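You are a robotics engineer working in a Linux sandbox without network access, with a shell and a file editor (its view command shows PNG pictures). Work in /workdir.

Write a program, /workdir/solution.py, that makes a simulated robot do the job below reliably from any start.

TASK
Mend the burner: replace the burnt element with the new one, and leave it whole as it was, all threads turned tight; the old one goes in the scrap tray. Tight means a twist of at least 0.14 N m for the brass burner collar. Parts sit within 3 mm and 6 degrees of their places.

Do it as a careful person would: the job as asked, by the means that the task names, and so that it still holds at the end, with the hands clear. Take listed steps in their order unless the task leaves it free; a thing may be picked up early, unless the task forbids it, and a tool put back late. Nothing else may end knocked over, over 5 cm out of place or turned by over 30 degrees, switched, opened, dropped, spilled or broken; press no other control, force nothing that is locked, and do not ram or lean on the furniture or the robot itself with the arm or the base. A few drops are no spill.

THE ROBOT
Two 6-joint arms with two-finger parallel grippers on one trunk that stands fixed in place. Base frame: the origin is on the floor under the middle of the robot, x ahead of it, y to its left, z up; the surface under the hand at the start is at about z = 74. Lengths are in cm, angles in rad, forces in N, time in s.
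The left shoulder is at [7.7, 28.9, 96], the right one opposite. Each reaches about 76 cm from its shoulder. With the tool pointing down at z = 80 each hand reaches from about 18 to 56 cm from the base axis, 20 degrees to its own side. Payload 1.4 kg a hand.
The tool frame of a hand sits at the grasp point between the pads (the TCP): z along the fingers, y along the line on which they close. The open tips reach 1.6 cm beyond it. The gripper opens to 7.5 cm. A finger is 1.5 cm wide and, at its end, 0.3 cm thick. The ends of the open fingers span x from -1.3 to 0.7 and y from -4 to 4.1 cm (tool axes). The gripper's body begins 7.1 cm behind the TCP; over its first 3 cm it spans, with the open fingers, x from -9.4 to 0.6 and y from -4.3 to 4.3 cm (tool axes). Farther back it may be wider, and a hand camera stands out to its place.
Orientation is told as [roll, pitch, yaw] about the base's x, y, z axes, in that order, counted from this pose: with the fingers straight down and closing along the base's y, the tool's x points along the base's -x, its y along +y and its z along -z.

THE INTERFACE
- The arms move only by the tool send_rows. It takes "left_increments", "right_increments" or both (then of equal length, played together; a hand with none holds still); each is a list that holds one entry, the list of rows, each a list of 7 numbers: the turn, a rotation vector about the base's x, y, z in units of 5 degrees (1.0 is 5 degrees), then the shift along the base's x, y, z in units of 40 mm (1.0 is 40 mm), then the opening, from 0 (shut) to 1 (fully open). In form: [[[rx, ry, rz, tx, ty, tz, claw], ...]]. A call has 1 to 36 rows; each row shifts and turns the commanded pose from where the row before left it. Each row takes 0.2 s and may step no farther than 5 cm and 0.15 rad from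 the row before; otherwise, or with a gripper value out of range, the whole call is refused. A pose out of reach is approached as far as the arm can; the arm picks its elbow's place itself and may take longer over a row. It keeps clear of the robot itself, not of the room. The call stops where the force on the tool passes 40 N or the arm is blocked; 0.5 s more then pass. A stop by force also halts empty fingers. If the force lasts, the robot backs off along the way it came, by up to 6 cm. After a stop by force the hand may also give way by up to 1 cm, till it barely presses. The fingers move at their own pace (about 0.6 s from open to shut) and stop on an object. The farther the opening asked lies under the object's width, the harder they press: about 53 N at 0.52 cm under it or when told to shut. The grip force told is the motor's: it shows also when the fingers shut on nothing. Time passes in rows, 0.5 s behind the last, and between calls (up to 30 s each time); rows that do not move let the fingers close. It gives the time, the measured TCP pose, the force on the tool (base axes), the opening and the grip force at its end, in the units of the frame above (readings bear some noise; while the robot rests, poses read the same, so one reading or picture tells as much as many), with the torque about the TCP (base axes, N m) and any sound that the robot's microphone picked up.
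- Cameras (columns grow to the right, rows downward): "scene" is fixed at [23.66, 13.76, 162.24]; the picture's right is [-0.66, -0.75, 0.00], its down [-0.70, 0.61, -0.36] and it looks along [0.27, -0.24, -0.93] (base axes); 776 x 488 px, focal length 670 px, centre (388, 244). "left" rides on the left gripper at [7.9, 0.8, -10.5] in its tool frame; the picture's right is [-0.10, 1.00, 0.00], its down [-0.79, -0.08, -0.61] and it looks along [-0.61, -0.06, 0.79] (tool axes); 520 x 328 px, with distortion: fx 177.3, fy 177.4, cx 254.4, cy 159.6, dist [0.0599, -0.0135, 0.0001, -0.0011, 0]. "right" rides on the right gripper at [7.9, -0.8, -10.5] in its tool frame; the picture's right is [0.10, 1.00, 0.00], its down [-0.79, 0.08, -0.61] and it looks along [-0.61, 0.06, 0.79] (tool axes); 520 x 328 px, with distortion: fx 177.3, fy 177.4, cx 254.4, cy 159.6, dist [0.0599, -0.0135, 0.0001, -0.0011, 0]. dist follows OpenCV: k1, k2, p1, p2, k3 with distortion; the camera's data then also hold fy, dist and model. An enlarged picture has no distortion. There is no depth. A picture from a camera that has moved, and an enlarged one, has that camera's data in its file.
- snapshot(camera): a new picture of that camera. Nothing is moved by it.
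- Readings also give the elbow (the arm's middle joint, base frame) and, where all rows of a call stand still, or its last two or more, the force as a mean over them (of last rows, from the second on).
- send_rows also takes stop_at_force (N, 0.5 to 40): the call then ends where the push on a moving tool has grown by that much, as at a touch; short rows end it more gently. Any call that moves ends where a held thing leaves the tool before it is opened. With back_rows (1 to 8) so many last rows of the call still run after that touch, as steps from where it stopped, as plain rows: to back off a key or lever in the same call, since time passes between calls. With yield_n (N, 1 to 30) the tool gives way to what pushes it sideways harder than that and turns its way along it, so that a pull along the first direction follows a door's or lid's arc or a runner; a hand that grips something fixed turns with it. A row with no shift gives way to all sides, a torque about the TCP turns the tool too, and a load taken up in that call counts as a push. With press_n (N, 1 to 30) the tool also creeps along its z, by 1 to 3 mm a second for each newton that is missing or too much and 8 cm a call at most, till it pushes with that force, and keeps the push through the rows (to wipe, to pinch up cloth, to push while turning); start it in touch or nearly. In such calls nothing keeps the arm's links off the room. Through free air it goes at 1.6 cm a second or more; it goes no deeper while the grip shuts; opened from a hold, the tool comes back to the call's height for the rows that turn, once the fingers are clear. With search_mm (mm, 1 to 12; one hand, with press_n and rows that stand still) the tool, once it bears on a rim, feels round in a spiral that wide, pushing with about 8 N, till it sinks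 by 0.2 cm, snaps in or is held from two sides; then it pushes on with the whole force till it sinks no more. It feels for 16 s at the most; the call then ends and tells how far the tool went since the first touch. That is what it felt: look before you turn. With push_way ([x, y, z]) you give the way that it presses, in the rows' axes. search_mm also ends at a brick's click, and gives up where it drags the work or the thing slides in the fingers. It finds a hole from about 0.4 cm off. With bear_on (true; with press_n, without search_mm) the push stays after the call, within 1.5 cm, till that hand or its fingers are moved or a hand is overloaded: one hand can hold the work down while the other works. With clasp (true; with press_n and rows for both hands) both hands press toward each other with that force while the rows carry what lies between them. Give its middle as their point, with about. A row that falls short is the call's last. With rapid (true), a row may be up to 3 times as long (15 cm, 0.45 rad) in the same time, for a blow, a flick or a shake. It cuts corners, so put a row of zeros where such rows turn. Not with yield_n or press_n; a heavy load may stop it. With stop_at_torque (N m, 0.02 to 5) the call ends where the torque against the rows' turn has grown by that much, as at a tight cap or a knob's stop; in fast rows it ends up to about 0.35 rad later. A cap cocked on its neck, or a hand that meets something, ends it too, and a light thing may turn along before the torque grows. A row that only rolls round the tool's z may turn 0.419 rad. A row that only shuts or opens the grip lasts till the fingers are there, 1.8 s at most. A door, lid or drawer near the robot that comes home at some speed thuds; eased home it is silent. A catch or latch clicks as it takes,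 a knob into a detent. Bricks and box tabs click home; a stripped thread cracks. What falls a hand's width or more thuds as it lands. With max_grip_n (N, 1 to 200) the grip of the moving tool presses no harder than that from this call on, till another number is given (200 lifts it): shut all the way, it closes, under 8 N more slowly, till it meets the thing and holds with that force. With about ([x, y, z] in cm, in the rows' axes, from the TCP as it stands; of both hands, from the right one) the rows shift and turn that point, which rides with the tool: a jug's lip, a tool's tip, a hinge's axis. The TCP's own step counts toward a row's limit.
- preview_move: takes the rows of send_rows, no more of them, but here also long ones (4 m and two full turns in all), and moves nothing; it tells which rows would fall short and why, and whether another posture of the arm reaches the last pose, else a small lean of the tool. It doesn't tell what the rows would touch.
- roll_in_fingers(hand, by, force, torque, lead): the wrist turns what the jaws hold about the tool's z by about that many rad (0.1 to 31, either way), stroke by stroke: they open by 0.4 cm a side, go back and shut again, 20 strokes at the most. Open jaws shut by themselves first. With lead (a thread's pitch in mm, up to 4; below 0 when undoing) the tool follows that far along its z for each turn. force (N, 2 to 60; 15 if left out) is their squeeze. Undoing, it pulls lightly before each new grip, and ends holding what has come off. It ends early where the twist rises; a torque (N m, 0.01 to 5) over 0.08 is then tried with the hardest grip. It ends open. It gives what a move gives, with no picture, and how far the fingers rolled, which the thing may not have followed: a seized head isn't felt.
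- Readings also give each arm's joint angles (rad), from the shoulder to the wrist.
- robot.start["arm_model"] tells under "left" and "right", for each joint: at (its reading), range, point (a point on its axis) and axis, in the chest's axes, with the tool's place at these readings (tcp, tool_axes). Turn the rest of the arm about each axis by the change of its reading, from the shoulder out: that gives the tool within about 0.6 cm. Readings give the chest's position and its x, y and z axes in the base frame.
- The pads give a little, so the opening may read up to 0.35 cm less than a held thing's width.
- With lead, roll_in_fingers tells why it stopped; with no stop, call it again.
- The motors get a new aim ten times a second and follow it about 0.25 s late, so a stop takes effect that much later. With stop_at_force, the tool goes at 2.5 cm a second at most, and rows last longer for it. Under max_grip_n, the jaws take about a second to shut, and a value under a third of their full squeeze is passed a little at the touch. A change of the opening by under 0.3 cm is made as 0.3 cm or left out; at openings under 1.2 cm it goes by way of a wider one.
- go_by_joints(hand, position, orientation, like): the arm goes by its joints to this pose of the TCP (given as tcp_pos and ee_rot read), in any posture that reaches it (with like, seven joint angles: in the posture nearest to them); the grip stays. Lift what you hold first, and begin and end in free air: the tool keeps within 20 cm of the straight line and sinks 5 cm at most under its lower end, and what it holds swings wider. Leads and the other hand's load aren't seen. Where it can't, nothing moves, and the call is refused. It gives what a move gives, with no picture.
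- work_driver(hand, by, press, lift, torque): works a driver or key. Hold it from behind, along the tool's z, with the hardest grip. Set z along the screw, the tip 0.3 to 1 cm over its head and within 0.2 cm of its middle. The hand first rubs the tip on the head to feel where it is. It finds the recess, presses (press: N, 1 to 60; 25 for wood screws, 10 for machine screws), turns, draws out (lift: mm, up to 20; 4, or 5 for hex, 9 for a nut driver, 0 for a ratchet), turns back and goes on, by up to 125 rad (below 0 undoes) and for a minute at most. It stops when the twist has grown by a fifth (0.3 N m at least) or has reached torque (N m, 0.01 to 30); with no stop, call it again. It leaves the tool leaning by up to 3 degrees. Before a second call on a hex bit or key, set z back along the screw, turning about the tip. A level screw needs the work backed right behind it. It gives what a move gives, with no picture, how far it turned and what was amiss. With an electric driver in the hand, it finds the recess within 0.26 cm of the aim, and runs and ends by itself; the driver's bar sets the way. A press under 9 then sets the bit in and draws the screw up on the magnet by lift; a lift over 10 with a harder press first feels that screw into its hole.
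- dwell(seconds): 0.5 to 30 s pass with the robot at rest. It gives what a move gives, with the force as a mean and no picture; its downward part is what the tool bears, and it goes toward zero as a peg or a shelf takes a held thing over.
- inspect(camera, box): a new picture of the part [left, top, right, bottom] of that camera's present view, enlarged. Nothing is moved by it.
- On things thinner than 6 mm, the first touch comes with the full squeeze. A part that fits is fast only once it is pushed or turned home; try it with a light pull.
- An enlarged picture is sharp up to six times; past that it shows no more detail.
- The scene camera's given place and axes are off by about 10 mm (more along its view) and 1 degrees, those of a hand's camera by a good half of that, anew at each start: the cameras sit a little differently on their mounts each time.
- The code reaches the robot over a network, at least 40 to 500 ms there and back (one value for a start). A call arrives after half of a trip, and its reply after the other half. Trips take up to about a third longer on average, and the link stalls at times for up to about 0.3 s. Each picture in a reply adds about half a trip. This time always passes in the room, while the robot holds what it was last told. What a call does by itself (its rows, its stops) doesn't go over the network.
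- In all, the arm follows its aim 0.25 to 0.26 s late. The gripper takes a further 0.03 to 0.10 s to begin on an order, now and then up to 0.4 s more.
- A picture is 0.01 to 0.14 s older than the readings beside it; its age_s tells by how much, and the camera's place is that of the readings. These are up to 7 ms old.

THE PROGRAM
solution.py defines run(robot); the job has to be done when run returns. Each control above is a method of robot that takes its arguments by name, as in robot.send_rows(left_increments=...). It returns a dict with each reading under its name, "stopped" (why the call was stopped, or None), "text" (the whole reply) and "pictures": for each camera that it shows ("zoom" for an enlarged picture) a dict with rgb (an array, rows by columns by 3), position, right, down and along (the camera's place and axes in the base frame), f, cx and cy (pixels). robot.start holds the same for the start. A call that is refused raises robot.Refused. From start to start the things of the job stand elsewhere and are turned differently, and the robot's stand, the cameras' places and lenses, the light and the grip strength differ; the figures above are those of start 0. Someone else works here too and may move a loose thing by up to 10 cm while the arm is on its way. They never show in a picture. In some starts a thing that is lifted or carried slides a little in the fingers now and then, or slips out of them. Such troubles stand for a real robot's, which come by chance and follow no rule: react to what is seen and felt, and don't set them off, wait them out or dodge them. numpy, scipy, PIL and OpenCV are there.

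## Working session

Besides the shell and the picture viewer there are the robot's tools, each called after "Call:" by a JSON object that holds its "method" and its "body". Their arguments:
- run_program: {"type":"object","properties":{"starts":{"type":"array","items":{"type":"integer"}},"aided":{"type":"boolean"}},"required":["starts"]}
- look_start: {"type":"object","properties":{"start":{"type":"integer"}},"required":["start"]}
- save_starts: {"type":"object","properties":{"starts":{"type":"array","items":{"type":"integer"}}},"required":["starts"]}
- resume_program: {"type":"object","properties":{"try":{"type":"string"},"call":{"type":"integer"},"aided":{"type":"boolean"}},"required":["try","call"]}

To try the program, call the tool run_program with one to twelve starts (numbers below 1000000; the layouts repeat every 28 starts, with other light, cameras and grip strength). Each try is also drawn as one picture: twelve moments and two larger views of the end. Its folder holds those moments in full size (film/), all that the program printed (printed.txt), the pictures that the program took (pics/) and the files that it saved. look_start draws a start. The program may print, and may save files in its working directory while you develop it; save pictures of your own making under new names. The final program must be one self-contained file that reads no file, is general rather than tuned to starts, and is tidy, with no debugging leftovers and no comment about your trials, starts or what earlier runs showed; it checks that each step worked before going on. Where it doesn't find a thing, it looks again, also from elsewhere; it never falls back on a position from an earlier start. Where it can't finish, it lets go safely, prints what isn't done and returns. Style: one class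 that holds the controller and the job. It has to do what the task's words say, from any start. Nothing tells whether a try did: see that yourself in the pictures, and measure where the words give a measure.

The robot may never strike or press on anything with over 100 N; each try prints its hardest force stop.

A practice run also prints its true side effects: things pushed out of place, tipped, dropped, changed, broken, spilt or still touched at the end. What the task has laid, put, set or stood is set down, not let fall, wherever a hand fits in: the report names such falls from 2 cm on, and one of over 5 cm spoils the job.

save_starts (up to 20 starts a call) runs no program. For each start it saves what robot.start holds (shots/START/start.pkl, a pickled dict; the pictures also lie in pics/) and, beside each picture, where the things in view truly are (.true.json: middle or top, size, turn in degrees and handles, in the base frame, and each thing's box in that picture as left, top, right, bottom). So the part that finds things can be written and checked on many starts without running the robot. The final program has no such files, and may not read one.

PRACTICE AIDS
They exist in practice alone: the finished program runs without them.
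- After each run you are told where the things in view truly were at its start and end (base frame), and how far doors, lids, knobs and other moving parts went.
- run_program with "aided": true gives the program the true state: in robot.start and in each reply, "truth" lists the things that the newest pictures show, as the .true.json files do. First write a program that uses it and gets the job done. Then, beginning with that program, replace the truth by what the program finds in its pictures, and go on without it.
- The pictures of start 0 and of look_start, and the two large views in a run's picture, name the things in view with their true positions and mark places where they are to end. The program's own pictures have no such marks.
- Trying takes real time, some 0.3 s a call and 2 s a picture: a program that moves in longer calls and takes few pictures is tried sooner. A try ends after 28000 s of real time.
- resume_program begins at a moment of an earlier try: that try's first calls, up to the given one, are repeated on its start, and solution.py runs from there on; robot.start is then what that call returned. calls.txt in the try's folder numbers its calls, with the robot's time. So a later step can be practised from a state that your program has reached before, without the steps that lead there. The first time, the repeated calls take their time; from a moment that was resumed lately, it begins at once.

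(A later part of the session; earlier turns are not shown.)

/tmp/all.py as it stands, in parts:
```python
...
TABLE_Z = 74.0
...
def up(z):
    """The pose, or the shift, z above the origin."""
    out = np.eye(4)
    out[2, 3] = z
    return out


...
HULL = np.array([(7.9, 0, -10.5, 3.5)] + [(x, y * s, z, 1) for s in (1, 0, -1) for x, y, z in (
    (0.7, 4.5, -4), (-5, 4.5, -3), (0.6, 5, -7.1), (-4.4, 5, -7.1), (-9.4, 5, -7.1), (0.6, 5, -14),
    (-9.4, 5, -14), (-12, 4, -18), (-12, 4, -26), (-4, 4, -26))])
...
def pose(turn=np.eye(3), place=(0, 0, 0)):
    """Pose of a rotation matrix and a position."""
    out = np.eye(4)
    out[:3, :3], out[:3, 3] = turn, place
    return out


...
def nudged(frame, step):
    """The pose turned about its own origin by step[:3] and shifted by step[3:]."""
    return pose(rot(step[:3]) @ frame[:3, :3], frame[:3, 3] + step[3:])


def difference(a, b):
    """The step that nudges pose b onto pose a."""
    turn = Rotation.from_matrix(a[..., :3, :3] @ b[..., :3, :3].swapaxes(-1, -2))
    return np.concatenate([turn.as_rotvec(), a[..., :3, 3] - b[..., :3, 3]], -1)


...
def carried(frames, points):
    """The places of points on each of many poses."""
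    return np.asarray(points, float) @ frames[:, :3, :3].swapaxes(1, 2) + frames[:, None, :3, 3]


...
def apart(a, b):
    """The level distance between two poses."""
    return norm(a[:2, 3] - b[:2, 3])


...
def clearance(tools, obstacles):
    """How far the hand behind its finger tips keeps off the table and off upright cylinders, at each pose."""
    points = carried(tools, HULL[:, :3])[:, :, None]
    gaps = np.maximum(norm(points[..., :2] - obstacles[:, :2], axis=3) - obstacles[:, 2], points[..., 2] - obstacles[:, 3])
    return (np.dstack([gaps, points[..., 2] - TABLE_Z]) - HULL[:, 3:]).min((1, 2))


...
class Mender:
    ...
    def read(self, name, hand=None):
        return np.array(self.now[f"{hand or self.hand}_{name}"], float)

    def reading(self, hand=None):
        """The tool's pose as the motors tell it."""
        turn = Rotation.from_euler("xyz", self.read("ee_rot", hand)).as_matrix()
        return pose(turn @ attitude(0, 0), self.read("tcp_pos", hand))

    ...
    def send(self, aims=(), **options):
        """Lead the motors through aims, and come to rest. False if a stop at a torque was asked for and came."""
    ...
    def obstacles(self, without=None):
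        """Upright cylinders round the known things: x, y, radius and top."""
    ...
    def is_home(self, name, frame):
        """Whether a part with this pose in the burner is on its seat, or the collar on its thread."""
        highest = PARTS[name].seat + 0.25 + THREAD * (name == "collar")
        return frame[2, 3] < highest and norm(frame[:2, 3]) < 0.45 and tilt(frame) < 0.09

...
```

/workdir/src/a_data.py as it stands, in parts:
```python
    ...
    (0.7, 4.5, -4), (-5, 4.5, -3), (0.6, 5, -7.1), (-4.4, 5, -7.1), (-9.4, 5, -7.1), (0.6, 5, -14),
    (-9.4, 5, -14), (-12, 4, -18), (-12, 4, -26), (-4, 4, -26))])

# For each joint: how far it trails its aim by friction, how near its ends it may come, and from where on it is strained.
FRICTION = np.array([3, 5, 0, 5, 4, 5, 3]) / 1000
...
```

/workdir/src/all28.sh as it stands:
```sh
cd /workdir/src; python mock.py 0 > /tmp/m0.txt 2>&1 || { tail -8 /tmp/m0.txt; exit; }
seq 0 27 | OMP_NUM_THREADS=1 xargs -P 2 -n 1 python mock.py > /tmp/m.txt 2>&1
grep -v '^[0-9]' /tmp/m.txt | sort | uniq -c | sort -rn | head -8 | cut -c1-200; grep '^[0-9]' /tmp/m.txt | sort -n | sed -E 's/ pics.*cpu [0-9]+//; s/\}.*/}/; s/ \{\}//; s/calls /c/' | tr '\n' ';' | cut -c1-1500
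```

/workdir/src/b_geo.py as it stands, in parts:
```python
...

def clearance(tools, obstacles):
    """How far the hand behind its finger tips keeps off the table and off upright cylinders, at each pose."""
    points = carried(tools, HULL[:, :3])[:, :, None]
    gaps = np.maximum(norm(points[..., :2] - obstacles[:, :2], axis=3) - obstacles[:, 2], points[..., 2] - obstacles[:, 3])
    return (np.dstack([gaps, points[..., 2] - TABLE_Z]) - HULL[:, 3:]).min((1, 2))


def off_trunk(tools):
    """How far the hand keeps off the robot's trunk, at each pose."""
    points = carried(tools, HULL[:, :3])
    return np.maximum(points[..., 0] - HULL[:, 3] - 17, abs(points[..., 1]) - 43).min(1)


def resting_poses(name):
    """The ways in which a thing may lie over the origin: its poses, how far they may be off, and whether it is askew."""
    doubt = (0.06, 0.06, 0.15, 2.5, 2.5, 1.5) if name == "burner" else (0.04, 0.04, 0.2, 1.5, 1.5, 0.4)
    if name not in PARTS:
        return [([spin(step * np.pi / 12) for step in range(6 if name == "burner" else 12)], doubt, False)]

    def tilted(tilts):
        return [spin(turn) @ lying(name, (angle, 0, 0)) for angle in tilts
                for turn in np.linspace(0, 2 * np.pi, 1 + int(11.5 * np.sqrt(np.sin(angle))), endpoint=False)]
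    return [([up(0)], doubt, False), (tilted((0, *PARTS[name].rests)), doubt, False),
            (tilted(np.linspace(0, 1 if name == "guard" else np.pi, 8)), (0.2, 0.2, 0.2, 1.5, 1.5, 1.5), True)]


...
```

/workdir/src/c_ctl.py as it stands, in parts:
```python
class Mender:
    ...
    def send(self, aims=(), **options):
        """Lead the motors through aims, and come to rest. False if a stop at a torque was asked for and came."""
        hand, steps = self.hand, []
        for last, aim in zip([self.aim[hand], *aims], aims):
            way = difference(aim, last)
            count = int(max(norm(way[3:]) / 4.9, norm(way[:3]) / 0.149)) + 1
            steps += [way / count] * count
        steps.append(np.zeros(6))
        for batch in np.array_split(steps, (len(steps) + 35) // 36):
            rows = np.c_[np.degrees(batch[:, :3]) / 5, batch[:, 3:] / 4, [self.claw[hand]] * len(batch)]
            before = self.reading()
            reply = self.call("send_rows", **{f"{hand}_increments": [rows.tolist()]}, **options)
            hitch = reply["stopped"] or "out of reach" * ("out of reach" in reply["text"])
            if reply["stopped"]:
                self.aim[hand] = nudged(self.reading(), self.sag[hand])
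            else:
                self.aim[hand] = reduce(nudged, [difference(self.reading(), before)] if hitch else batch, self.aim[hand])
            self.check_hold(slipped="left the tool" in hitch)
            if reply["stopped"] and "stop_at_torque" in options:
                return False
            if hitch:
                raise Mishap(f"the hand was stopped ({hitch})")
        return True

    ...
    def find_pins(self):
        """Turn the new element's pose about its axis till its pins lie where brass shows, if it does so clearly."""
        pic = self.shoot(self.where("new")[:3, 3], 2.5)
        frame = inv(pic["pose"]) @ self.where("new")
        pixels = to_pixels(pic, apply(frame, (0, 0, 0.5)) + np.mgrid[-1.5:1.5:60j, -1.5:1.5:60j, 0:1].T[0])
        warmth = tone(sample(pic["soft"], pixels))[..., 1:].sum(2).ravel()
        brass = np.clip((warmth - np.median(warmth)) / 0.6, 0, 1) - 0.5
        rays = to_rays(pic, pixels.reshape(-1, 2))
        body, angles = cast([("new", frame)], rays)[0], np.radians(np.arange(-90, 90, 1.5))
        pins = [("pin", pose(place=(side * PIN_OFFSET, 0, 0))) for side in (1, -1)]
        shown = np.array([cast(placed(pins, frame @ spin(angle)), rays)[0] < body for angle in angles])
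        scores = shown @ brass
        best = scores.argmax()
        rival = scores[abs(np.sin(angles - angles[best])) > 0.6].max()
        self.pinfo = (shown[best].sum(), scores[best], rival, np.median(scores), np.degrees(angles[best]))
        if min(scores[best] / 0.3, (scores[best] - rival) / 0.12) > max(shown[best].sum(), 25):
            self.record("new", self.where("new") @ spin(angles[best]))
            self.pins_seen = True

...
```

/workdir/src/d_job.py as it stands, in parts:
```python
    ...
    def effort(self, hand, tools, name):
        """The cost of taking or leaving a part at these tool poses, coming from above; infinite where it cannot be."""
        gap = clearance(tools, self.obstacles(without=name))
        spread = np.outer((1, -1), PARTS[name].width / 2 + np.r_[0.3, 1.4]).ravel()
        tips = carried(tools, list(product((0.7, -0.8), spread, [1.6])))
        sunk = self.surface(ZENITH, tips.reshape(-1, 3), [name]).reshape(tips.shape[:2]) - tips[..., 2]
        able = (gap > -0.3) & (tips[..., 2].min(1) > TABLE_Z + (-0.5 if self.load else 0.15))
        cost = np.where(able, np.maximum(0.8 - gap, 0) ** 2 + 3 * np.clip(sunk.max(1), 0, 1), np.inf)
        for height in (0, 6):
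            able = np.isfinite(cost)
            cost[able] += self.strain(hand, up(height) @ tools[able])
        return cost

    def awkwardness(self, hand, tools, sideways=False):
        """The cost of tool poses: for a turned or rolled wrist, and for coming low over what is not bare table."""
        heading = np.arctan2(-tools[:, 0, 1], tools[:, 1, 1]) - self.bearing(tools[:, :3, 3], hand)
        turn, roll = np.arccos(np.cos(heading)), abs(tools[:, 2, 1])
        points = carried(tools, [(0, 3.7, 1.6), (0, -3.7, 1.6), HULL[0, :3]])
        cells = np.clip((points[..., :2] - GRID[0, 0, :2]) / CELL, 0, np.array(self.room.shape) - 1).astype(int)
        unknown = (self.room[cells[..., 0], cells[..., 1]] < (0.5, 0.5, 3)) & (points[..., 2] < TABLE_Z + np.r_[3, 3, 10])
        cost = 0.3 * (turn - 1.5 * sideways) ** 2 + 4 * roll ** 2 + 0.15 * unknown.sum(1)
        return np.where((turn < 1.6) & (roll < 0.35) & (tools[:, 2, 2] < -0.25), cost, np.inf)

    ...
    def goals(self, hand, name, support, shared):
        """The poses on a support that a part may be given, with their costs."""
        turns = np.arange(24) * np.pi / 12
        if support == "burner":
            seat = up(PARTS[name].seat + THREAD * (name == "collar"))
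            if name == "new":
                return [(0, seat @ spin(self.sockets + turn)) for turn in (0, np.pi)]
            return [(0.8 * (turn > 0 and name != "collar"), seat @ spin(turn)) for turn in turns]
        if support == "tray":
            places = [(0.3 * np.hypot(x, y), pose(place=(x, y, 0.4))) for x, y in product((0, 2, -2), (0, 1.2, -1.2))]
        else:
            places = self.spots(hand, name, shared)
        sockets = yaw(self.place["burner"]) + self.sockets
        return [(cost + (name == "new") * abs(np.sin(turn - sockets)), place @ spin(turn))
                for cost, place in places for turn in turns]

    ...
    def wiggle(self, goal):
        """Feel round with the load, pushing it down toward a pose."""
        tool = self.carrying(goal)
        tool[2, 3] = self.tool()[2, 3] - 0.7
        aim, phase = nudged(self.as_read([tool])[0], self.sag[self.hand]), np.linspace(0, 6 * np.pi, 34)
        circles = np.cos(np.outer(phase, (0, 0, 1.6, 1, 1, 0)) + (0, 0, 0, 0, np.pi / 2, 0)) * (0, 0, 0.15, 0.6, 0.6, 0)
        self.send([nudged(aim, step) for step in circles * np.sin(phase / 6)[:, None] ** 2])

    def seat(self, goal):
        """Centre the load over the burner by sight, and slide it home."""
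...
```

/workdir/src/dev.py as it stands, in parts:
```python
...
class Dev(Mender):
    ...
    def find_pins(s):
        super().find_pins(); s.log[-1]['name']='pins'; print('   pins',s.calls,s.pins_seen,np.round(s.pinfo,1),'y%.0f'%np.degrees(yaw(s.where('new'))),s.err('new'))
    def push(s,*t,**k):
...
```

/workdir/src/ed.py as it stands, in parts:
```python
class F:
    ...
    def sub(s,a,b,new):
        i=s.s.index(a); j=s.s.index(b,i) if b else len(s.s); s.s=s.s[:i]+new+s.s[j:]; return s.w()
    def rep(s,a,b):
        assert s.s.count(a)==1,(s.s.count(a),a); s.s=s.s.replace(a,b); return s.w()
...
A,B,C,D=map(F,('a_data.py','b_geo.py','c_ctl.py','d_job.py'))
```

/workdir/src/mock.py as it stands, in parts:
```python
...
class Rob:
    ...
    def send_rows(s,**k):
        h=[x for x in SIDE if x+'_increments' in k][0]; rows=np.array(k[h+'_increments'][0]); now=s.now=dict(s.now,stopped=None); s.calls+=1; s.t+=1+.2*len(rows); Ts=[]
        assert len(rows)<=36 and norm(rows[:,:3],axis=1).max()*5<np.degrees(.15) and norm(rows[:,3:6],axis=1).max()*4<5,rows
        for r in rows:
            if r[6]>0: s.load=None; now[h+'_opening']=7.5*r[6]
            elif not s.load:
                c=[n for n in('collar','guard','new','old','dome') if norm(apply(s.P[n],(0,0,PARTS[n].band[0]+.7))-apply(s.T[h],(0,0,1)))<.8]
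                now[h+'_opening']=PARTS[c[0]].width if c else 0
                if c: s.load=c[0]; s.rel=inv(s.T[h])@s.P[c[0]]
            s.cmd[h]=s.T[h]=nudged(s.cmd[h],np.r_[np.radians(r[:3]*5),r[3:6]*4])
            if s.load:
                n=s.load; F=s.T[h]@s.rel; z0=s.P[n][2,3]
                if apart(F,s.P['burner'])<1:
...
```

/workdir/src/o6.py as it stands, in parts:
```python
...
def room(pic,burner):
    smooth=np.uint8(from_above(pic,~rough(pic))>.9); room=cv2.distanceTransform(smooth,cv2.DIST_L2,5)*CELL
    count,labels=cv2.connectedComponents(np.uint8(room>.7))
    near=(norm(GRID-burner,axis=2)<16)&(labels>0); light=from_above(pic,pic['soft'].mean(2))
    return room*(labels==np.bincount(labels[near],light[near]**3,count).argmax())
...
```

```bash
cd /workdir/src && cp [a-k]_*.py old/ && cat > /tmp/e.py <<'E'
from ed import *
A.rep('''    (-9.4, 5, -14), (-12, 4, -18), (-12, 4, -26), (-4, 4, -26))])
''','''    (-9.4, 5, -14), (-12, 4, -18), (-12, 4, -26), (-4, 4, -26))])
SIGHT_LINE = np.outer((0.35, 0.5, 0.7), (*HULL[0, :3], 0))
''')
A.rep("# For each joint: how far it trails its aim by friction, how near its ends it may come, and from where on it is strained.",
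      "# For each joint: how far it trails its aim by friction, how near its ends it may come, and where strain sets in.")
B.sub('def clearance(','def off_trunk','''def clearance(tools, obstacles, hull=HULL):
    """How far points that ride with the hand keep off the table and off upright cylinders, at each pose."""
    points = carried(tools, hull[:, :3])[:, :, None]
    beside = norm(points[..., :2] - obstacles[:, :2], axis=3) - obstacles[:, 2]
    gaps = np.maximum(beside, points[..., 2] - obstacles[:, 3])
    return (np.dstack([gaps, points[..., 2] - TABLE_Z]) - hull[:, 3:]).min((1, 2))


''')
B.rep('"""The ways in which a thing may lie over the origin: its poses, how far they may be off, and whether it is askew."""','"""The ways in which a thing may lie over the origin: its poses, how far they may be off, and if it is askew."""')
C.rep('''                self.aim[hand] = reduce(nudged, [difference(self.reading(), before)] if hitch else batch, self.aim[hand])
''','''                gone = [difference(self.reading(), before)] if hitch else batch
                self.aim[hand] = reduce(nudged, gone, self.aim[hand])
''')
C.rep('''        self.pinfo = (shown[best].sum(), scores[best], rival, np.median(scores), np.degrees(angles[best]))
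''','')
D.rep('''        gap = clearance(tools, self.obstacles(without=name))
''','''        gap, sight = (clearance(tools, self.obstacles(without=name), hull) for hull in (HULL, SIGHT_LINE))
''')
D.rep('''np.maximum(0.8 - gap, 0) ** 2 + 3 * np.clip(sunk.max(1), 0, 1), np.inf)''','''np.maximum(0.8 - gap, 0) ** 2 + 3 * np.clip(sunk.max(1), 0, 1) + (sight < 0), np.inf)''')
D.rep('''        unknown = (self.room[cells[..., 0], cells[..., 1]] < (0.5, 0.5, 3)) & (points[..., 2] < TABLE_Z + np.r_[3, 3, 10])
''','''        low = points[..., 2] < TABLE_Z + np.r_[3, 3, 10]
        unknown = low & (self.room[cells[..., 0], cells[..., 1]] < (0.5, 0.5, 3))
''')
D.rep('''        circles = np.cos(np.outer(phase, (0, 0, 1.6, 1, 1, 0)) + (0, 0, 0, 0, np.pi / 2, 0)) * (0, 0, 0.15, 0.6, 0.6, 0)
        self.send([nudged(aim, step) for step in circles * np.sin(phase / 6)[:, None] ** 2])
''','''        circles = np.cos(np.outer(phase, (0, 0, 1.6, 1, 1, 0)) + (0, 0, 0, 0, np.pi / 2, 0))
        widths = np.outer(np.sin(phase / 6) ** 2, (0, 0, 0.15, 0.6, 0.6, 0))
        self.send([nudged(aim, step) for step in circles * widths])
''')
D.rep('''        if support == "burner":
            return name in self.stack and self.is_home(name, self.stack[name])
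''','''        if support == "burner":
            screwed_on = name == "collar" and self.thread == "tight"
            return name in self.stack and (screwed_on or self.is_home(name, self.stack[name]))
''')
E
cat ed.py; python /tmp/e.py 2>&1 || (cp /tmp/e.py e_.tmp.py && python e_.tmp.py; rm e_.tmp.py); awk 'length>120{print FILENAME": "FNR": "length}' [a-k]_*.py
sed -i "s/s.pins_seen,np.round(s.pinfo,1),/s.pins_seen,/" dev.py
python - <<'E'
s=open('/workdir/src/mock.py').read()
s=s.replace("            if r[6]>0: s.load=None;","            if r[6]>0 and s.load=='collar' and apart(s.P['collar'],s.P['burner'])<1: s.P['collar']=s.P['burner']@up(min(s.P['collar'][2,3],79.96)-74)\n            if r[6]>0: s.load=None;")
open('/workdir/src/mock.py','w').write(s)
E
sh all28.sh
```

```text
class F:
    def __init__(s,p): s.p='/workdir/src/'+p; s.s=open(s.p).read()
    def sub(s,a,b,new):
        i=s.s.index(a); j=s.s.index(b,i) if b else len(s.s); s.s=s.s[:i]+new+s.s[j:]; return s.w()
    def rep(s,a,b):
        assert s.s.count(a)==1,(s.s.count(a),a); s.s=s.s.replace(a,b); return s.w()
    def w(s): open(s.p,'w').write(s.s); return s
A,B,C,D=map(F,('a_data.py','b_geo.py','c_ctl.py','d_job.py'))
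Traceback (most recent call last):
  File "/tmp/e.py", line 1, in <module>
    from ed import *
ModuleNotFoundError: No module named 'ed'
     28 The burner is mended.
0 t729 c238;1 t725 c238;2 t727 c238;3 t721 c238;4 t722 c238;5 t729 c238;6 t722 c238;7 t736 c238;8 t729 c238;9 t768 c245;10 t726 c238;11 t725 c238;12 t728 c238;13 t730 c238;14 t753 c238;15 t726 c238;16 t721 c235;17 t729 c238;18 t754 c243;19 t728 c238;20 t761 c245;21 t720 c238;22 t727 c238;23 t730 c238;24 t732 c236;25 t725 c238 {'spares': (-0.3, 3, 133)};26 t725 c238;27 t722 c238;
```

```bash
cd /workdir/src && cat [a-k]_*.py > ../solution.py && cd .. && python -m py_compile solution.py && wc solution.py && (python -m pyflakes solution.py 2>&1 | head -5)
```

```text
 1669 11169 88007 solution.py
python3.13: No module named pyflakes
```

Call:
{"method": "run_program", "body": {"starts": [57,59,65,82,83,56,58,60,61,62], "aided": false}}

```text
start 57: the program ran to its end; ended at 971 s after 401 calls; force stops 0; side effects: none; picture: runs/032_start57/film.png
truly, at the start (base frame, cm): incense burner middle [47.4, -7.9, 77.1], turned -116.0 degrees; new element middle [50.8, -38.4, 75.2], turned -29.0 degrees; pierced copper dome middle [47.4, -7.9, 86.5], turned -116.0 degrees; brass burner collar middle [47.4, -7.9, 81.7], turned -116.0 degrees; scrap tray top [37.3, 8.0, 74.4], turned -90.0 degrees; scrap tray middle [37.3, 8.0, 75.1], turned -90.0 degrees; spares block middle [37.3, -36.5, 74.8], turned -90.0 degrees; kohl pencil box middle [45.3, 27.5, 74.8], turned -93.0 degrees; pink mailer right inner wall middle [33.1, 35.1, 74.1], turned to 0.0 degrees (shut 90.0, open 0.0); leaflet middle [68.3, -11.8, 87.3], turned -92.0 degrees; pink mailer right wall top middle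 [33.1, 38.5, 74.1], turned to 0.0 degrees (shut 90.0, open 0.0); nose pin box middle [52.5, 30.0, 74.9], turned -86.0 degrees; pink mailer right outer wall middle [33.1, 42.0, 74.1], turned to -0.0 degrees (shut 90.0, open 0.0); pink mailer right front ear middle [24.4, 43.0, 74.1], turned to -0.0 degrees (shut 90.0, open 0.0)
truly, at the end (base frame, cm): incense burner middle [47.5, -8.0, 77.1], turned -115.0 degrees; new element middle [50.8, -38.4, 75.2], turned -29.0 degrees; clay guard ring middle [47.4, -8.1, 81.1], turned -114.0 degrees; steel incense dish middle [48.1, -7.2, 82.7], turned -113.0 degrees; pierced copper dome middle [42.0, -19.6, 76.9], turned -134.0 degrees; brass burner collar middle [34.8, -5.0, 76.5], turned 162.0 degrees; burnt element middle [47.4, -8.0, 80.4], turned -115.0 degrees; scrap tray top [37.3, 8.0, 74.4], turned -90.0 degrees; spares block middle [37.3, -36.5, 74.8], turned -90.0 degrees; pink mailer right inner wall middle [33.1, 35.1, 74.1], turned to 0.0 degrees (shut 90.0, open 0.0); pink mailer right wall top middle [33.1, 38.5, 74.1], turned to 0.0 degrees (shut 90.0, open 0.0); pink mailer right outer wall middle [33.1, 42.0, 74.1], turned to -0.0 degrees (shut 90.0, open 0.0); pink mailer right front ear middle [24.4, 43.0, 74.1], turned to -0.0 degrees (shut 90.0, open 0.0); pink mailer right back ear middle [41.8, 43.0, 74.1], turned to 0.0 degrees (shut 90.0, open 0.0); kohl pencil box middle [45.3, 27.5, 74.8], turned -93.0 degrees; nose pin box middle [52.5, 30.0, 74.9], turned -86.0 degrees
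truly, parts that move: pink mailer right inner wall turns from 90 (shut) to 0 (open) degrees: 0 at the start, 0 to 0 on the way, 0 at the end; pink mailer right wall top turns from 90 (shut) to 0 (open) degrees: 0 at the start, 0 to 0 on the way, 0 at the end; pink mailer right outer wall turns from 90 (shut) to 0 (open) degrees: -0 at the start, -0 to -0 on the way, -0 at the end; pink mailer right front ear turns from 90 (shut) to 0 (open) degrees: -0 at the start, -0 to -0 on the way, -0 at the end; pink mailer right back ear turns from 90 (shut) to 0 (open) degrees: 0 at the start, 0 to 0 on the way, 0 at the end; pink mailer right lid wing turns from 90 (shut) to 0 (open) degrees: 0 at the start, 0 to 0 on the way, 0 at the end; pink mailer front wall turns from 90 (shut) to 0 (open) degrees: 0 at the start, 0 to 0 on the way, 0 at the end; pink mailer back wall turns from 90 (shut) to 0 (open) degrees: -0 at the start, -0 to -0 on the way, -0 at the end
Trying again: the guard ring and the dish have come apart.
Giving up: the guard ring is nowhere to be seen. Not done: dish to the table; guard ring to the table; burnt element to the tray; new element to the burner; guard ring to the burner; dish to the burner; collar to the burner; dome to the burner; tightening the collar.

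start 59: the program ran to its end; ended at 698 s after 404 calls; force stops 0; side effects: none; picture: runs/032_start59/film.png
truly, at the start (base frame, cm): incense burner middle [41.1, -12.5, 77.1], turned -110.0 degrees; new element middle [31.1, -42.3, 75.2], turned -107.0 degrees; pierced copper dome middle [41.1, -12.5, 86.5], turned -110.0 degrees; brass burner collar middle [41.1, -12.5, 81.7], turned -110.0 degrees; scrap tray top [37.3, 8.0, 74.4], turned -90.0 degrees; scrap tray middle [37.3, 8.0, 75.1], turned -90.0 degrees; spares block middle [37.3, -36.5, 74.8], turned -90.0 degrees; leaflet middle [60.7, -27.6, 87.3], turned -88.0 degrees; kohl pencil box middle [45.3, 27.5, 74.8], turned -93.0 degrees; pink mailer right inner wall middle [33.1, 35.1, 74.1], turned to 0.0 degrees (shut 90.0, open 0.0); pink mailer right wall top middle [33.1, 38.5, 74.1], turned to 0.0 degrees (shut 90.0, open 0.0); nose pin box middle [52.5, 30.0, 74.9], turned -86.0 degrees; pink mailer right outer wall middle [33.1, 42.0, 74.1], turned to -0.0 degrees (shut 90.0, open 0.0)
truly, at the end (base frame, cm): incense burner middle [41.1, -12.5, 77.1], turned -110.0 degrees; new element middle [41.1, -12.5, 80.4], turned 70.0 degrees; pierced copper dome middle [41.2, -12.4, 86.5], turned -110.0 degrees; brass burner collar middle [41.1, -12.5, 81.7], turned 149.0 degrees; burnt element middle [38.1, 8.5, 75.6], turned -106.0 degrees; scrap tray top [37.3, 8.0, 74.4], turned -90.0 degrees; spares block middle [37.3, -36.5, 74.8], turned -90.0 degrees; pink mailer right inner wall middle [33.1, 35.1, 74.1], turned to 0.0 degrees (shut 90.0, open 0.0); pink mailer right wall top middle [33.1, 38.5, 74.1], turned to 0.0 degrees (shut 90.0, open 0.0); pink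 mailer right outer wall middle [33.1, 42.0, 74.1], turned to -0.0 degrees (shut 90.0, open 0.0); pink mailer right front ear middle [24.4, 43.0, 74.1], turned to -0.0 degrees (shut 90.0, open 0.0); pink mailer right back ear middle [41.8, 43.0, 74.1], turned to 0.0 degrees (shut 90.0, open 0.0); kohl pencil box middle [45.3, 27.5, 74.8], turned -93.0 degrees; nose pin box middle [52.5, 30.0, 74.9], turned -86.0 degrees; leaflet middle [60.7, -27.6, 87.3], turned -88.0 degrees; pink mailer middle [33.1, 55.0, 74.1], turned -90.0 degrees
truly, parts that move: pink mailer right inner wall turns from 90 (shut) to 0 (open) degrees: 0 at the start, 0 to 0 on the way, 0 at the end; pink mailer right wall top turns from 90 (shut) to 0 (open) degrees: 0 at the start, 0 to 0 on the way, 0 at the end; pink mailer right outer wall turns from 90 (shut) to 0 (open) degrees: -0 at the start, -0 to -0 on the way, -0 at the end; pink mailer right front ear turns from 90 (shut) to 0 (open) degrees: -0 at the start, -0 to -0 on the way, -0 at the end; pink mailer right back ear turns from 90 (shut) to 0 (open) degrees: 0 at the start, 0 to 0 on the way, 0 at the end; pink mailer right lid wing turns from 90 (shut) to 0 (open) degrees: 0 at the start, 0 to 0 on the way, 0 at the end; pink mailer front wall turns from 90 (shut) to 0 (open) degrees: 0 at the start, 0 to 0 on the way, 0 at the end
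The burner is mended.

start 65: the program ran to its end; ended at 767 s after 447 calls; force stops 0; side effects: none; picture: runs/032_start65/film.png
truly, at the start (base frame, cm): incense burner middle [46.4, 6.3, 77.1], turned -167.0 degrees; new element middle [49.4, -7.7, 75.2], turned -139.0 degrees; pierced copper dome middle [46.4, 6.3, 86.5], turned -167.0 degrees; brass burner collar middle [46.4, 6.3, 81.7], turned -167.0 degrees; scrap tray top [60.4, -4.8, 74.4], turned -55.0 degrees; spares block middle [35.9, -16.8, 74.8], turned -135.0 degrees; red stone bangle middle [8.2, -27.6, 74.6], turned 45.0 degrees; gold stone bangle middle [14.3, -33.7, 74.8], turned 45.0 degrees; white stone bangle middle [20.5, -39.9, 74.6], turned 45.0 degrees; velvet roll middle [26.6, -46.0, 78.6], turned 45.0 degrees; scrap tray middle [60.4, -4.8, 75.1], turned -55.0 degrees
truly, at the end (base frame, cm): incense burner middle [46.4, 6.3, 77.1], turned -167.0 degrees; new element middle [46.4, 6.3, 80.4], turned -167.0 degrees; pierced copper dome middle [46.5, 6.3, 86.5], turned -168.0 degrees; brass burner collar middle [46.4, 6.3, 81.7], turned -43.0 degrees; burnt element middle [61.1, -4.4, 75.6], turned -160.0 degrees; scrap tray top [60.4, -4.8, 74.4], turned -55.0 degrees; velvet roll middle [26.6, -46.0, 78.6], turned 45.0 degrees; white stone bangle middle [20.5, -39.9, 74.6], turned 45.0 degrees; spares block middle [35.9, -16.8, 74.8], turned -135.0 degrees; gold stone bangle middle [14.3, -33.7, 74.8], turned 45.0 degrees; brass knob middle [20.4, -52.3, 75.3], turned 45.0 degrees; gold stone bangle middle [14.3, -46.1, 74.8], turned 45.0 degrees; red stone bangle middle [8.2, -27.6, 74.6], turned 45.0 degrees; glass bangle pack middle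 [60.1, -51.6, 80.5], turned 145.0 degrees; glass bangle pack middle [49.5, -63.7, 79.5], turned 45.0 degrees; glass bangle pack middle [56.6, -59.4, 78.2], turned 95.0 degrees
truly, parts that move: pink mailer right inner wall turns from 90 (shut) to 0 (open) degrees: 0 at the start, 0 to 0 on the way, 0 at the end
Trying again: the collar caught on its way down.
The burner is mended.

start 82: the program ran to its end; ended at 888 s after 436 calls; force stops 0; side effects: none; picture: runs/032_start82/film.png
truly, at the start (base frame, cm): incense burner middle [48.5, -14.1, 77.1], turned -41.0 degrees; new element middle [60.2, -34.2, 75.2], turned -106.0 degrees; pierced copper dome middle [48.5, -14.1, 86.5], turned -41.0 degrees; brass burner collar middle [48.5, -14.1, 81.7], turned -41.0 degrees; scrap tray top [52.3, 13.0, 74.4], turned -90.0 degrees; spares block middle [52.3, -31.5, 74.8], turned -90.0 degrees; scrap tray middle [52.3, 13.0, 75.1], turned -90.0 degrees; red stone bangle middle [40.3, -58.7, 74.6], turned 90.0 degrees
truly, at the end (base frame, cm): incense burner middle [48.6, -14.6, 77.1], turned -34.0 degrees; new element middle [48.6, -14.6, 80.4], turned -33.0 degrees; pierced copper dome middle [48.7, -14.5, 86.5], turned -35.0 degrees; brass burner collar middle [48.6, -14.6, 81.7], turned -130.0 degrees; burnt element middle [53.4, 13.8, 75.6], turned -30.0 degrees; scrap tray top [52.3, 13.0, 74.4], turned -90.0 degrees; pink mailer right front ear middle [39.4, 48.0, 74.1], turned to -0.0 degrees (shut 90.0, open 0.0); pink mailer right inner wall middle [48.1, 40.1, 74.1], turned to 0.0 degrees (shut 90.0, open 0.0); pink mailer right wall top middle [48.1, 43.5, 74.1], turned to 0.0 degrees (shut 90.0, open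 0.0); spares block middle [52.3, -31.5, 74.8], turned -90.0 degrees; pink mailer right outer wall middle [48.1, 47.0, 74.1], turned to -0.0 degrees (shut 90.0, open 0.0); red stone bangle middle [40.3, -58.7, 74.6], turned 90.0 degrees; pink mailer front wall middle [39.3, 60.0, 74.1], turned to 0.0 degrees (shut 90.0, open 0.0); kohl pencil box middle [60.3, 32.5, 74.8], turned -93.0 degrees; pink mailer right back ear middle [56.8, 48.0, 74.1], turned to 0.0 degrees (shut 90.0, open 0.0); scrap tray middle [52.3, 13.0, 75.1], turned -90.0 degrees
truly, parts that move: pink mailer right front ear turns from 90 (shut) to 0 (open) degrees: -0 at the start, -0 to -0 on the way, -0 at the end; pink mailer right inner wall turns from 90 (shut) to 0 (open) degrees: 0 at the start, 0 to 0 on the way, 0 at the end; pink mailer right wall top turns from 90 (shut) to 0 (open) degrees: 0 at the start, 0 to 0 on the way, 0 at the end; pink mailer right outer wall turns from 90 (shut) to 0 (open) degrees: -0 at the start, -0 to -0 on the way, -0 at the end; pink mailer front wall turns from 90 (shut) to 0 (open) degrees: 0 at the start, 0 to 0 on the way, 0 at the end; pink mailer right back ear turns from 90 (shut) to 0 (open) degrees: 0 at the start, 0 to 0 on the way, 0 at the end; pink mailer right lid wing turns from 90 (shut) to 0 (open) degrees: 0 at the start, 0 to 0 on the way, 0 at the end
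The burner is mended.

start 83: the program ran to its end; ended at 814 s after 419 calls; force stops 0; side effects: none; picture: runs/032_start83/film.png
truly, at the start (base frame, cm): incense burner middle [39.3, -8.7, 77.1], turned -67.0 degrees; new element middle [51.4, -18.3, 75.2], turned -170.0 degrees; pierced copper dome middle [39.3, -8.7, 86.5], turned -67.0 degrees; brass burner collar middle [39.3, -8.7, 81.7], turned -67.0 degrees; scrap tray top [42.3, 8.0, 74.4], turned -90.0 degrees; scrap tray middle [42.3, 8.0, 75.1], turned -90.0 degrees; spares block middle [42.3, -36.5, 74.8], turned -90.0 degrees; pink mailer right inner wall middle [38.1, 35.1, 74.1], turned to 0.0 degrees (shut 90.0, open 0.0); kohl pencil box middle [50.3, 27.5, 74.8], turned -93.0 degrees; leaflet middle [66.4, -12.1, 87.3], turned -85.0 degrees; pink mailer right wall top middle [38.1, 38.5, 74.1], turned to 0.0 degrees (shut 90.0, open 0.0); pink mailer right front ear middle [29.4, 43.0, 74.1], turned to -0.0 degrees (shut 90.0, open 0.0); pink mailer right outer wall middle [38.1, 42.0, 74.1], turned to -0.0 degrees (shut 90.0, open 0.0)
truly, at the end (base frame, cm): incense burner middle [39.3, -8.7, 77.1], turned -67.0 degrees; pierced copper dome middle [39.4, -8.7, 86.5], turned -69.0 degrees; brass burner collar middle [39.3, -8.7, 81.7], turned -162.0 degrees; burnt element middle [42.9, 8.3, 75.6], turned -46.0 degrees; scrap tray top [42.3, 8.0, 74.4], turned -90.0 degrees; pink mailer right inner wall middle [38.1, 35.1, 74.1], turned to 0.0 degrees (shut 90.0, open 0.0); pink mailer right wall top middle [38.1, 38.5, 74.1], turned to 0.0 degrees (shut 90.0, open 0.0); spares block middle [42.3, -36.5, 74.8], turned -90.0 degrees; pink mailer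 right front ear middle [29.4, 43.0, 74.1], turned to -0.0 degrees (shut 90.0, open 0.0); pink mailer right outer wall middle [38.1, 42.0, 74.1], turned to -0.0 degrees (shut 90.0, open 0.0); pink mailer right back ear middle [46.7, 43.0, 74.1], turned to 0.0 degrees (shut 90.0, open 0.0); kohl pencil box middle [50.3, 27.5, 74.8], turned -93.0 degrees; pink mailer front wall middle [29.3, 55.0, 74.1], turned to 0.0 degrees (shut 90.0, open 0.0); pink mailer middle [38.1, 55.0, 74.1], turned -90.0 degrees; nose pin box middle [57.5, 30.0, 74.9], turned -86.0 degrees; pink mailer right lid wing middle [55.6, 44.0, 74.1], turned to 0.0 degrees (shut 90.0, open 0.0)
truly, parts that move: pink mailer right inner wall turns from 90 (shut) to 0 (open) degrees: 0 at the start, 0 to 0 on the way, 0 at the end; pink mailer right wall top turns from 90 (shut) to 0 (open) degrees: 0 at the start, 0 to 0 on the way, 0 at the end; pink mailer right front ear turns from 90 (shut) to 0 (open) degrees: -0 at the start, -0 to -0 on the way, -0 at the end; pink mailer right outer wall turns from 90 (shut) to 0 (open) degrees: -0 at the start, -0 to -0 on the way, -0 at the end; pink mailer right back ear turns from 90 (shut) to 0 (open) degrees: 0 at the start, 0 to 0 on the way, 0 at the end; pink mailer front wall turns from 90 (shut) to 0 (open) degrees: 0 at the start, 0 to 0 on the way, 0 at the end; pink mailer right lid wing turns from 90 (shut) to 0 (open) degrees: 0 at the start, 0 to 0 on the way, 0 at the end
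Trying again: the guard ring with the dish did not go home.
The burner is mended.

start 56: the program ran to its end; ended at 980 s after 516 calls; force stops 0; side effects: none; picture: runs/032_start56/film.png
truly, at the start (base frame, cm): incense burner middle [49.1, -8.4, 77.1], turned -122.0 degrees; new element middle [40.7, -18.6, 75.2], turned 61.0 degrees; pierced copper dome middle [49.1, -8.4, 86.5], turned -122.0 degrees; brass burner collar middle [49.1, -8.4, 81.7], turned -122.0 degrees; scrap tray top [60.3, 7.6, 74.4], turned -135.0 degrees; spares block middle [28.8, -23.9, 74.8], turned -135.0 degrees; leaflet middle [68.6, -19.6, 87.3], turned -126.0 degrees; scrap tray middle [60.3, 7.6, 75.1], turned -135.0 degrees; white stone bangle middle [13.4, -47.0, 74.6], turned 45.0 degrees
truly, at the end (base frame, cm): incense burner middle [49.5, -8.3, 77.1], turned -116.0 degrees; new element middle [49.6, -8.3, 80.4], turned 64.0 degrees; pierced copper dome middle [49.6, -8.2, 86.5], turned -115.0 degrees; brass burner collar middle [49.5, -8.3, 81.7], turned 155.0 degrees; burnt element middle [61.4, 8.2, 75.6], turned -134.0 degrees; scrap tray top [60.3, 7.6, 74.4], turned -135.0 degrees; spares block middle [28.8, -23.9, 74.8], turned -135.0 degrees; velvet roll middle [19.6, -53.1, 78.6], turned 45.0 degrees; white stone bangle middle [13.4, -47.0, 74.6], turned 45.0 degrees; glass bangle pack middle [53.0, -58.7, 80.5], turned 145.0 degrees; brass knob middle [13.4, -59.3, 75.3], turned 45.0 degrees; gold stone bangle middle [7.2, -53.2, 74.8], turned 45.0 degrees; glass bangle pack middle [49.5, -66.5, 78.2], turned 95.0 degrees; leaflet middle [68.6, -19.6, 87.3], turned -126.0 degrees; glass bangle pack middle [42.4, -70.7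, 79.5], turned 45.0 degrees
truly, parts that move: pink mailer right inner wall turns from 90 (shut) to 0 (open) degrees: 0 at the start, 0 to 0 on the way, 0 at the end; pink mailer right wall top turns from 90 (shut) to 0 (open) degrees: 0 at the start, 0 to 0 on the way, 0 at the end; pink mailer right outer wall turns from 90 (shut) to 0 (open) degrees: -0 at the start, -0 to -0 on the way, -0 at the end; pink mailer right back ear turns from 90 (shut) to 0 (open) degrees: 0 at the start, 0 to 0 on the way, 0 at the end; pink mailer right front ear turns from 90 (shut) to 0 (open) degrees: -0 at the start, -0 to -0 on the way, -0 at the end; pink mailer right lid wing turns from 90 (shut) to 0 (open) degrees: 0 at the start, 0 to 0 on the way, 0 at the end
Trying again: the new element is not where it was.
Trying again: the new element did not go home.
Trying again: the new element is not where it was.
The burner is mended.

start 58: the program ran to its end; ended at 695 s after 429 calls; force stops 0; side effects: none; picture: runs/032_start58/film.png
truly, at the start (base frame, cm): incense burner middle [42.6, -12.0, 77.1], turned -83.0 degrees; new element middle [54.0, -21.4, 75.2], turned -139.0 degrees; pierced copper dome middle [42.6, -12.0, 86.5], turned -83.0 degrees; brass burner collar middle [42.6, -12.0, 81.7], turned -83.0 degrees; scrap tray top [42.3, 13.0, 74.4], turned -90.0 degrees; spares block middle [42.3, -31.5, 74.8], turned -90.0 degrees; scrap tray middle [42.3, 13.0, 75.1], turned -90.0 degrees; kohl pencil box middle [50.3, 32.5, 74.8], turned -93.0 degrees; pink mailer right inner wall middle [38.1, 40.1, 74.1], turned to 0.0 degrees (shut 90.0, open 0.0)
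truly, at the end (base frame, cm): incense burner middle [42.6, -12.0, 77.1], turned -83.0 degrees; pierced copper dome middle [42.7, -12.0, 86.5], turned -83.0 degrees; brass burner collar middle [42.6, -12.0, 81.7], turned 177.0 degrees; burnt element middle [42.8, 13.5, 75.6], turned -75.0 degrees; scrap tray top [42.3, 13.0, 74.4], turned -90.0 degrees; pink mailer right inner wall middle [38.1, 40.1, 74.1], turned to 0.0 degrees (shut 90.0, open 0.0); spares block middle [42.3, -31.5, 74.8], turned -90.0 degrees; pink mailer right wall top middle [38.1, 43.5, 74.1], turned to 0.0 degrees (shut 90.0, open 0.0); pink mailer right front ear middle [29.4, 48.0, 74.1], turned to -0.0 degrees (shut 90.0, open 0.0); pink mailer right outer wall middle [38.1, 47.0, 74.1], turned to -0.0 degrees (shut 90.0, open 0.0); kohl pencil box middle [50.3, 32.5, 74.8], turned -93.0 degrees; pink mailer right back ear middle [46.8, 48.0, 74.1], turned to 0.0 degrees (shut 90.0, open 0.0); scrap tray middle [42.3, 13.0, 75.1], turned -90.0 degrees; red stone bangle middle [30.3, -58.7, 74.6], turned 90.0 degrees; gold stone bangle middle [39.0, -58.7, 74.8], turned 90.0 degrees; nose pin box middle [57.5, 35.0, 74.9], turned -86.0 degrees
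truly, parts that move: pink mailer right inner wall turns from 90 (shut) to 0 (open) degrees: 0 at the start, 0 to 0 on the way, 0 at the end; pink mailer right wall top turns from 90 (shut) to 0 (open) degrees: 0 at the start, 0 to 0 on the way, 0 at the end; pink mailer right front ear turns from 90 (shut) to 0 (open) degrees: -0 at the start, -0 to -0 on the way, -0 at the end; pink mailer right outer wall turns from 90 (shut) to 0 (open) degrees: -0 at the start, -0 to -0 on the way, -0 at the end; pink mailer right back ear turns from 90 (shut) to 0 (open) degrees: 0 at the start, 0 to 0 on the way, 0 at the end; pink mailer front wall turns from 90 (shut) to 0 (open) degrees: 0 at the start, 0 to 0 on the way, 0 at the end; pink mailer right lid wing turns from 90 (shut) to 0 (open) degrees: 0 at the start, 0 to 0 on the way, 0 at the end
The burner is mended.

start 60: the program ran to its end; ended at 686 s after 416 calls; force stops 0; side effects: none; picture: runs/032_start60/film.png
truly, at the start (base frame, cm): incense burner middle [44.6, -11.1, 77.1], turned -87.0 degrees; new element middle [59.0, -17.9, 75.2], turned 89.0 degrees; pierced copper dome middle [44.6, -11.1, 86.5], turned -87.0 degrees; brass burner collar middle [44.6, -11.1, 81.7], turned -87.0 degrees; scrap tray top [47.3, 8.0, 74.4], turned -90.0 degrees; scrap tray middle [47.3, 8.0, 75.1], turned -90.0 degrees; spares block middle [47.3, -36.5, 74.8], turned -90.0 degrees; pink mailer right inner wall middle [43.1, 35.1, 74.1], turned to 0.0 degrees (shut 90.0, open 0.0)
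truly, at the end (base frame, cm): incense burner middle [44.6, -11.0, 77.1], turned -87.0 degrees; pierced copper dome middle [44.6, -11.0, 86.5], turned -86.0 degrees; brass burner collar middle [44.6, -11.0, 81.7], turned 169.0 degrees; burnt element middle [48.0, 8.5, 75.6], turned -75.0 degrees; scrap tray top [47.3, 8.0, 74.4], turned -90.0 degrees; pink mailer right front ear middle [34.4, 43.0, 74.1], turned to -0.0 degrees (shut 90.0, open 0.0); pink mailer right inner wall middle [43.1, 35.1, 74.1], turned to 0.0 degrees (shut 90.0, open 0.0); pink mailer right wall top middle [43.1, 38.5, 74.1], turned to 0.0 degrees (shut 90.0, open 0.0); pink mailer right outer wall middle [43.1, 42.0, 74.1], turned to -0.0 degrees (shut 90.0, open 0.0); spares block middle [47.3, -36.5, 74.8], turned -90.0 degrees; pink mailer front wall middle [34.3, 55.0, 74.1], turned to 0.0 degrees (shut 90.0, open 0.0); pink mailer right back ear middle [51.7, 43.0, 74.1], turned to 0.0 degrees (shut 90.0, open 0.0); kohl pencil box middle [55.3, 27.5, 74.8], turned -93.0 degrees; pink mailer middle [43.1, 55.0, 74.1], turned -90.0 degrees; red stone bangle middle [35.3, -63.7, 74.6], turned 90.0 degrees; pink mailer back wall middle [51.9, 55.0, 74.1], turned to -0.0 degrees (shut 90.0, open 0.0)
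truly, parts that move: pink mailer right inner wall turns from 90 (shut) to 0 (open) degrees: 0 at the start, 0 to 0 on the way, 0 at the end; pink mailer right front ear turns from 90 (shut) to 0 (open) degrees: -0 at the start, -0 to -0 on the way, -0 at the end; pink mailer right wall top turns from 90 (shut) to 0 (open) degrees: 0 at the start, 0 to 0 on the way, 0 at the end; pink mailer right outer wall turns from 90 (shut) to 0 (open) degrees: -0 at the start, -0 to -0 on the way, -0 at the end; pink mailer front wall turns from 90 (shut) to 0 (open) degrees: 0 at the start, 0 to 0 on the way, 0 at the end; pink mailer right back ear turns from 90 (shut) to 0 (open) degrees: 0 at the start, 0 to 0 on the way, 0 at the end; pink mailer back wall turns from 90 (shut) to 0 (open) degrees: -0 at the start, -0 to -0 on the way, -0 at the end
The burner is mended.

start 61: the program ran to its end; ended at 805 s after 411 calls; force stops 0; side effects: none; picture: runs/032_start61/film.png
truly, at the start (base frame, cm): incense burner middle [38.5, -13.1, 77.1], turned -51.0 degrees; new element middle [41.0, -31.5, 75.2], turned -28.0 degrees; pierced copper dome middle [38.5, -13.1, 86.5], turned -51.0 degrees; brass burner collar middle [38.5, -13.1, 81.7], turned -51.0 degrees; scrap tray top [32.3, 8.0, 74.4], turned -90.0 degrees; scrap tray middle [32.3, 8.0, 75.1], turned -90.0 degrees; spares block middle [32.3, -36.5, 74.8], turned -90.0 degrees; leaflet middle [60.7, -11.9, 87.3], turned -90.0 degrees; kohl pencil box middle [40.3, 27.5, 74.8], turned -93.0 degrees; pink mailer right inner wall middle [28.1, 35.1, 74.1], turned to 0.0 degrees (shut 90.0, open 0.0); nose pin box middle [47.5, 30.0, 74.9], turned -86.0 degrees; pink mailer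 right wall top middle [28.1, 38.5, 74.1], turned to 0.0 degrees (shut 90.0, open 0.0)
truly, at the end (base frame, cm): incense burner middle [38.6, -13.1, 77.1], turned -51.0 degrees; new element middle [38.6, -13.0, 80.4], turned 129.0 degrees; pierced copper dome middle [38.7, -13.1, 86.5], turned -50.0 degrees; brass burner collar middle [38.6, -13.1, 81.7], turned -145.0 degrees; burnt element middle [33.0, 8.4, 75.6], turned -30.0 degrees; scrap tray top [32.3, 8.0, 74.4], turned -90.0 degrees; spares block middle [32.3, -36.5, 74.8], turned -90.0 degrees; pink mailer right inner wall middle [28.1, 35.1, 74.1], turned to 0.0 degrees (shut 90.0, open 0.0); pink mailer right wall top middle [28.1, 38.5, 74.1], turned to 0.0 degrees (shut 90.0, open 0.0); kohl pencil box middle [40.3, 27.5, 74.8], turned -93.0 degrees; pink mailer right outer wall middle [28.1, 42.0, 74.1], turned to -0.0 degrees (shut 90.0, open 0.0); pink mailer right back ear middle [36.8, 43.0, 74.1], turned to 0.0 degrees (shut 90.0, open 0.0); nose pin box middle [47.5, 30.0, 74.9], turned -86.0 degrees; pink mailer right front ear middle [19.4, 43.0, 74.1], turned to -0.0 degrees (shut 90.0, open 0.0); pink mailer right lid wing middle [45.6, 44.0, 74.1], turned to 0.0 degrees (shut 90.0, open 0.0); pink mailer middle [28.1, 55.0, 74.1], turned -90.0 degrees
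truly, parts that move: pink mailer right inner wall turns from 90 (shut) to 0 (open) degrees: 0 at the start, 0 to 0 on the way, 0 at the end; pink mailer right wall top turns from 90 (shut) to 0 (open) degrees: 0 at the start, 0 to 0 on the way, 0 at the end; pink mailer right outer wall turns from 90 (shut) to 0 (open) degrees: -0 at the start, -0 to -0 on the way, -0 at the end; pink mailer right back ear turns from 90 (shut) to 0 (open) degrees: 0 at the start, 0 to 0 on the way, 0 at the end; pink mailer right front ear turns from 90 (shut) to 0 (open) degrees: -0 at the start, -0 to -0 on the way, -0 at the end; pink mailer right lid wing turns from 90 (shut) to 0 (open) degrees: 0 at the start, 0 to 0 on the way, 0 at the end; pink mailer back wall turns from 90 (shut) to 0 (open) degrees: -0 at the start, -0 to -0 on the way, -0 at the end
The burner is mended.

start 62: the program ran to its end; ended at 818 s after 433 calls; force stops 0; side effects: none; picture: runs/032_start62/film.png
truly, at the start (base frame, cm): incense burner middle [39.7, -9.8, 77.1], turned -57.0 degrees; new element middle [36.1, -47.5, 75.2], turned 24.0 degrees; pierced copper dome middle [39.7, -9.8, 86.5], turned -57.0 degrees; brass burner collar middle [39.7, -9.8, 81.7], turned -57.0 degrees; scrap tray top [42.3, 8.0, 74.4], turned -90.0 degrees; scrap tray middle [42.3, 8.0, 75.1], turned -90.0 degrees; spares block middle [42.3, -36.5, 74.8], turned -90.0 degrees; pink mailer right inner wall middle [38.1, 35.1, 74.1], turned to 0.0 degrees (shut 90.0, open 0.0); kohl pencil box middle [50.3, 27.5, 74.8], turned -93.0 degrees; leaflet middle [70.7, -14.6, 87.3], turned -108.0 degrees; pink mailer right wall top middle [38.1, 38.5, 74.1], turned to 0.0 degrees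 (shut 90.0, open 0.0); pink mailer right front ear middle [29.4, 43.0, 74.1], turned to -0.0 degrees (shut 90.0, open 0.0); pink mailer right outer wall middle [38.1, 42.0, 74.1], turned to -0.0 degrees (shut 90.0, open 0.0)
truly, at the end (base frame, cm): incense burner middle [39.7, -9.8, 77.1], turned -57.0 degrees; new element middle [39.8, -9.8, 80.4], turned 122.0 degrees; pierced copper dome middle [39.8, -9.9, 86.5], turned -7.0 degrees; brass burner collar middle [39.7, -9.8, 81.7], turned -161.0 degrees; burnt element middle [42.8, 8.5, 75.6], turned -45.0 degrees; scrap tray top [42.3, 8.0, 74.4], turned -90.0 degrees; pink mailer right inner wall middle [38.1, 35.1, 74.1], turned to 0.0 degrees (shut 90.0, open 0.0); pink mailer right wall top middle [38.1, 38.5, 74.1], turned to 0.0 degrees (shut 90.0, open 0.0); spares block middle [42.3, -36.5, 74.8], turned -90.0 degrees; pink mailer right front ear middle [29.4, 43.0, 74.1], turned to -0.0 degrees (shut 90.0, open 0.0); pink mailer right outer wall middle [38.1, 42.0, 74.1], turned to -0.0 degrees (shut 90.0, open 0.0); pink mailer right back ear middle [46.8, 43.0, 74.1], turned to 0.0 degrees (shut 90.0, open 0.0); kohl pencil box middle [50.3, 27.5, 74.8], turned -93.0 degrees; pink mailer front wall middle [29.3, 55.0, 74.1], turned to 0.0 degrees (shut 90.0, open 0.0); pink mailer middle [38.1, 55.0, 74.1], turned -90.0 degrees; nose pin box middle [57.5, 30.0, 74.9], turned -86.0 degrees
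truly, parts that move: pink mailer right inner wall turns from 90 (shut) to 0 (open) degrees: 0 at the start, 0 to 0 on the way, 0 at the end; pink mailer right wall top turns from 90 (shut) to 0 (open) degrees: 0 at the start, 0 to 0 on the way, 0 at the end; pink mailer right front ear turns from 90 (shut) to 0 (open) degrees: -0 at the start, -0 to -0 on the way, -0 at the end; pink mailer right outer wall turns from 90 (shut) to 0 (open) degrees: -0 at the start, -0 to -0 on the way, -0 at the end; pink mailer right back ear turns from 90 (shut) to 0 (open) degrees: 0 at the start, 0 to 0 on the way, 0 at the end; pink mailer front wall turns from 90 (shut) to 0 (open) degrees: 0 at the start, 0 to 0 on the way, 0 at the end; pink mailer right lid wing turns from 90 (shut) to 0 (open) degrees: 0 at the start, 0 to 0 on the way, 0 at the end
Trying again: the dome did not go home.
The burner is mended.
```

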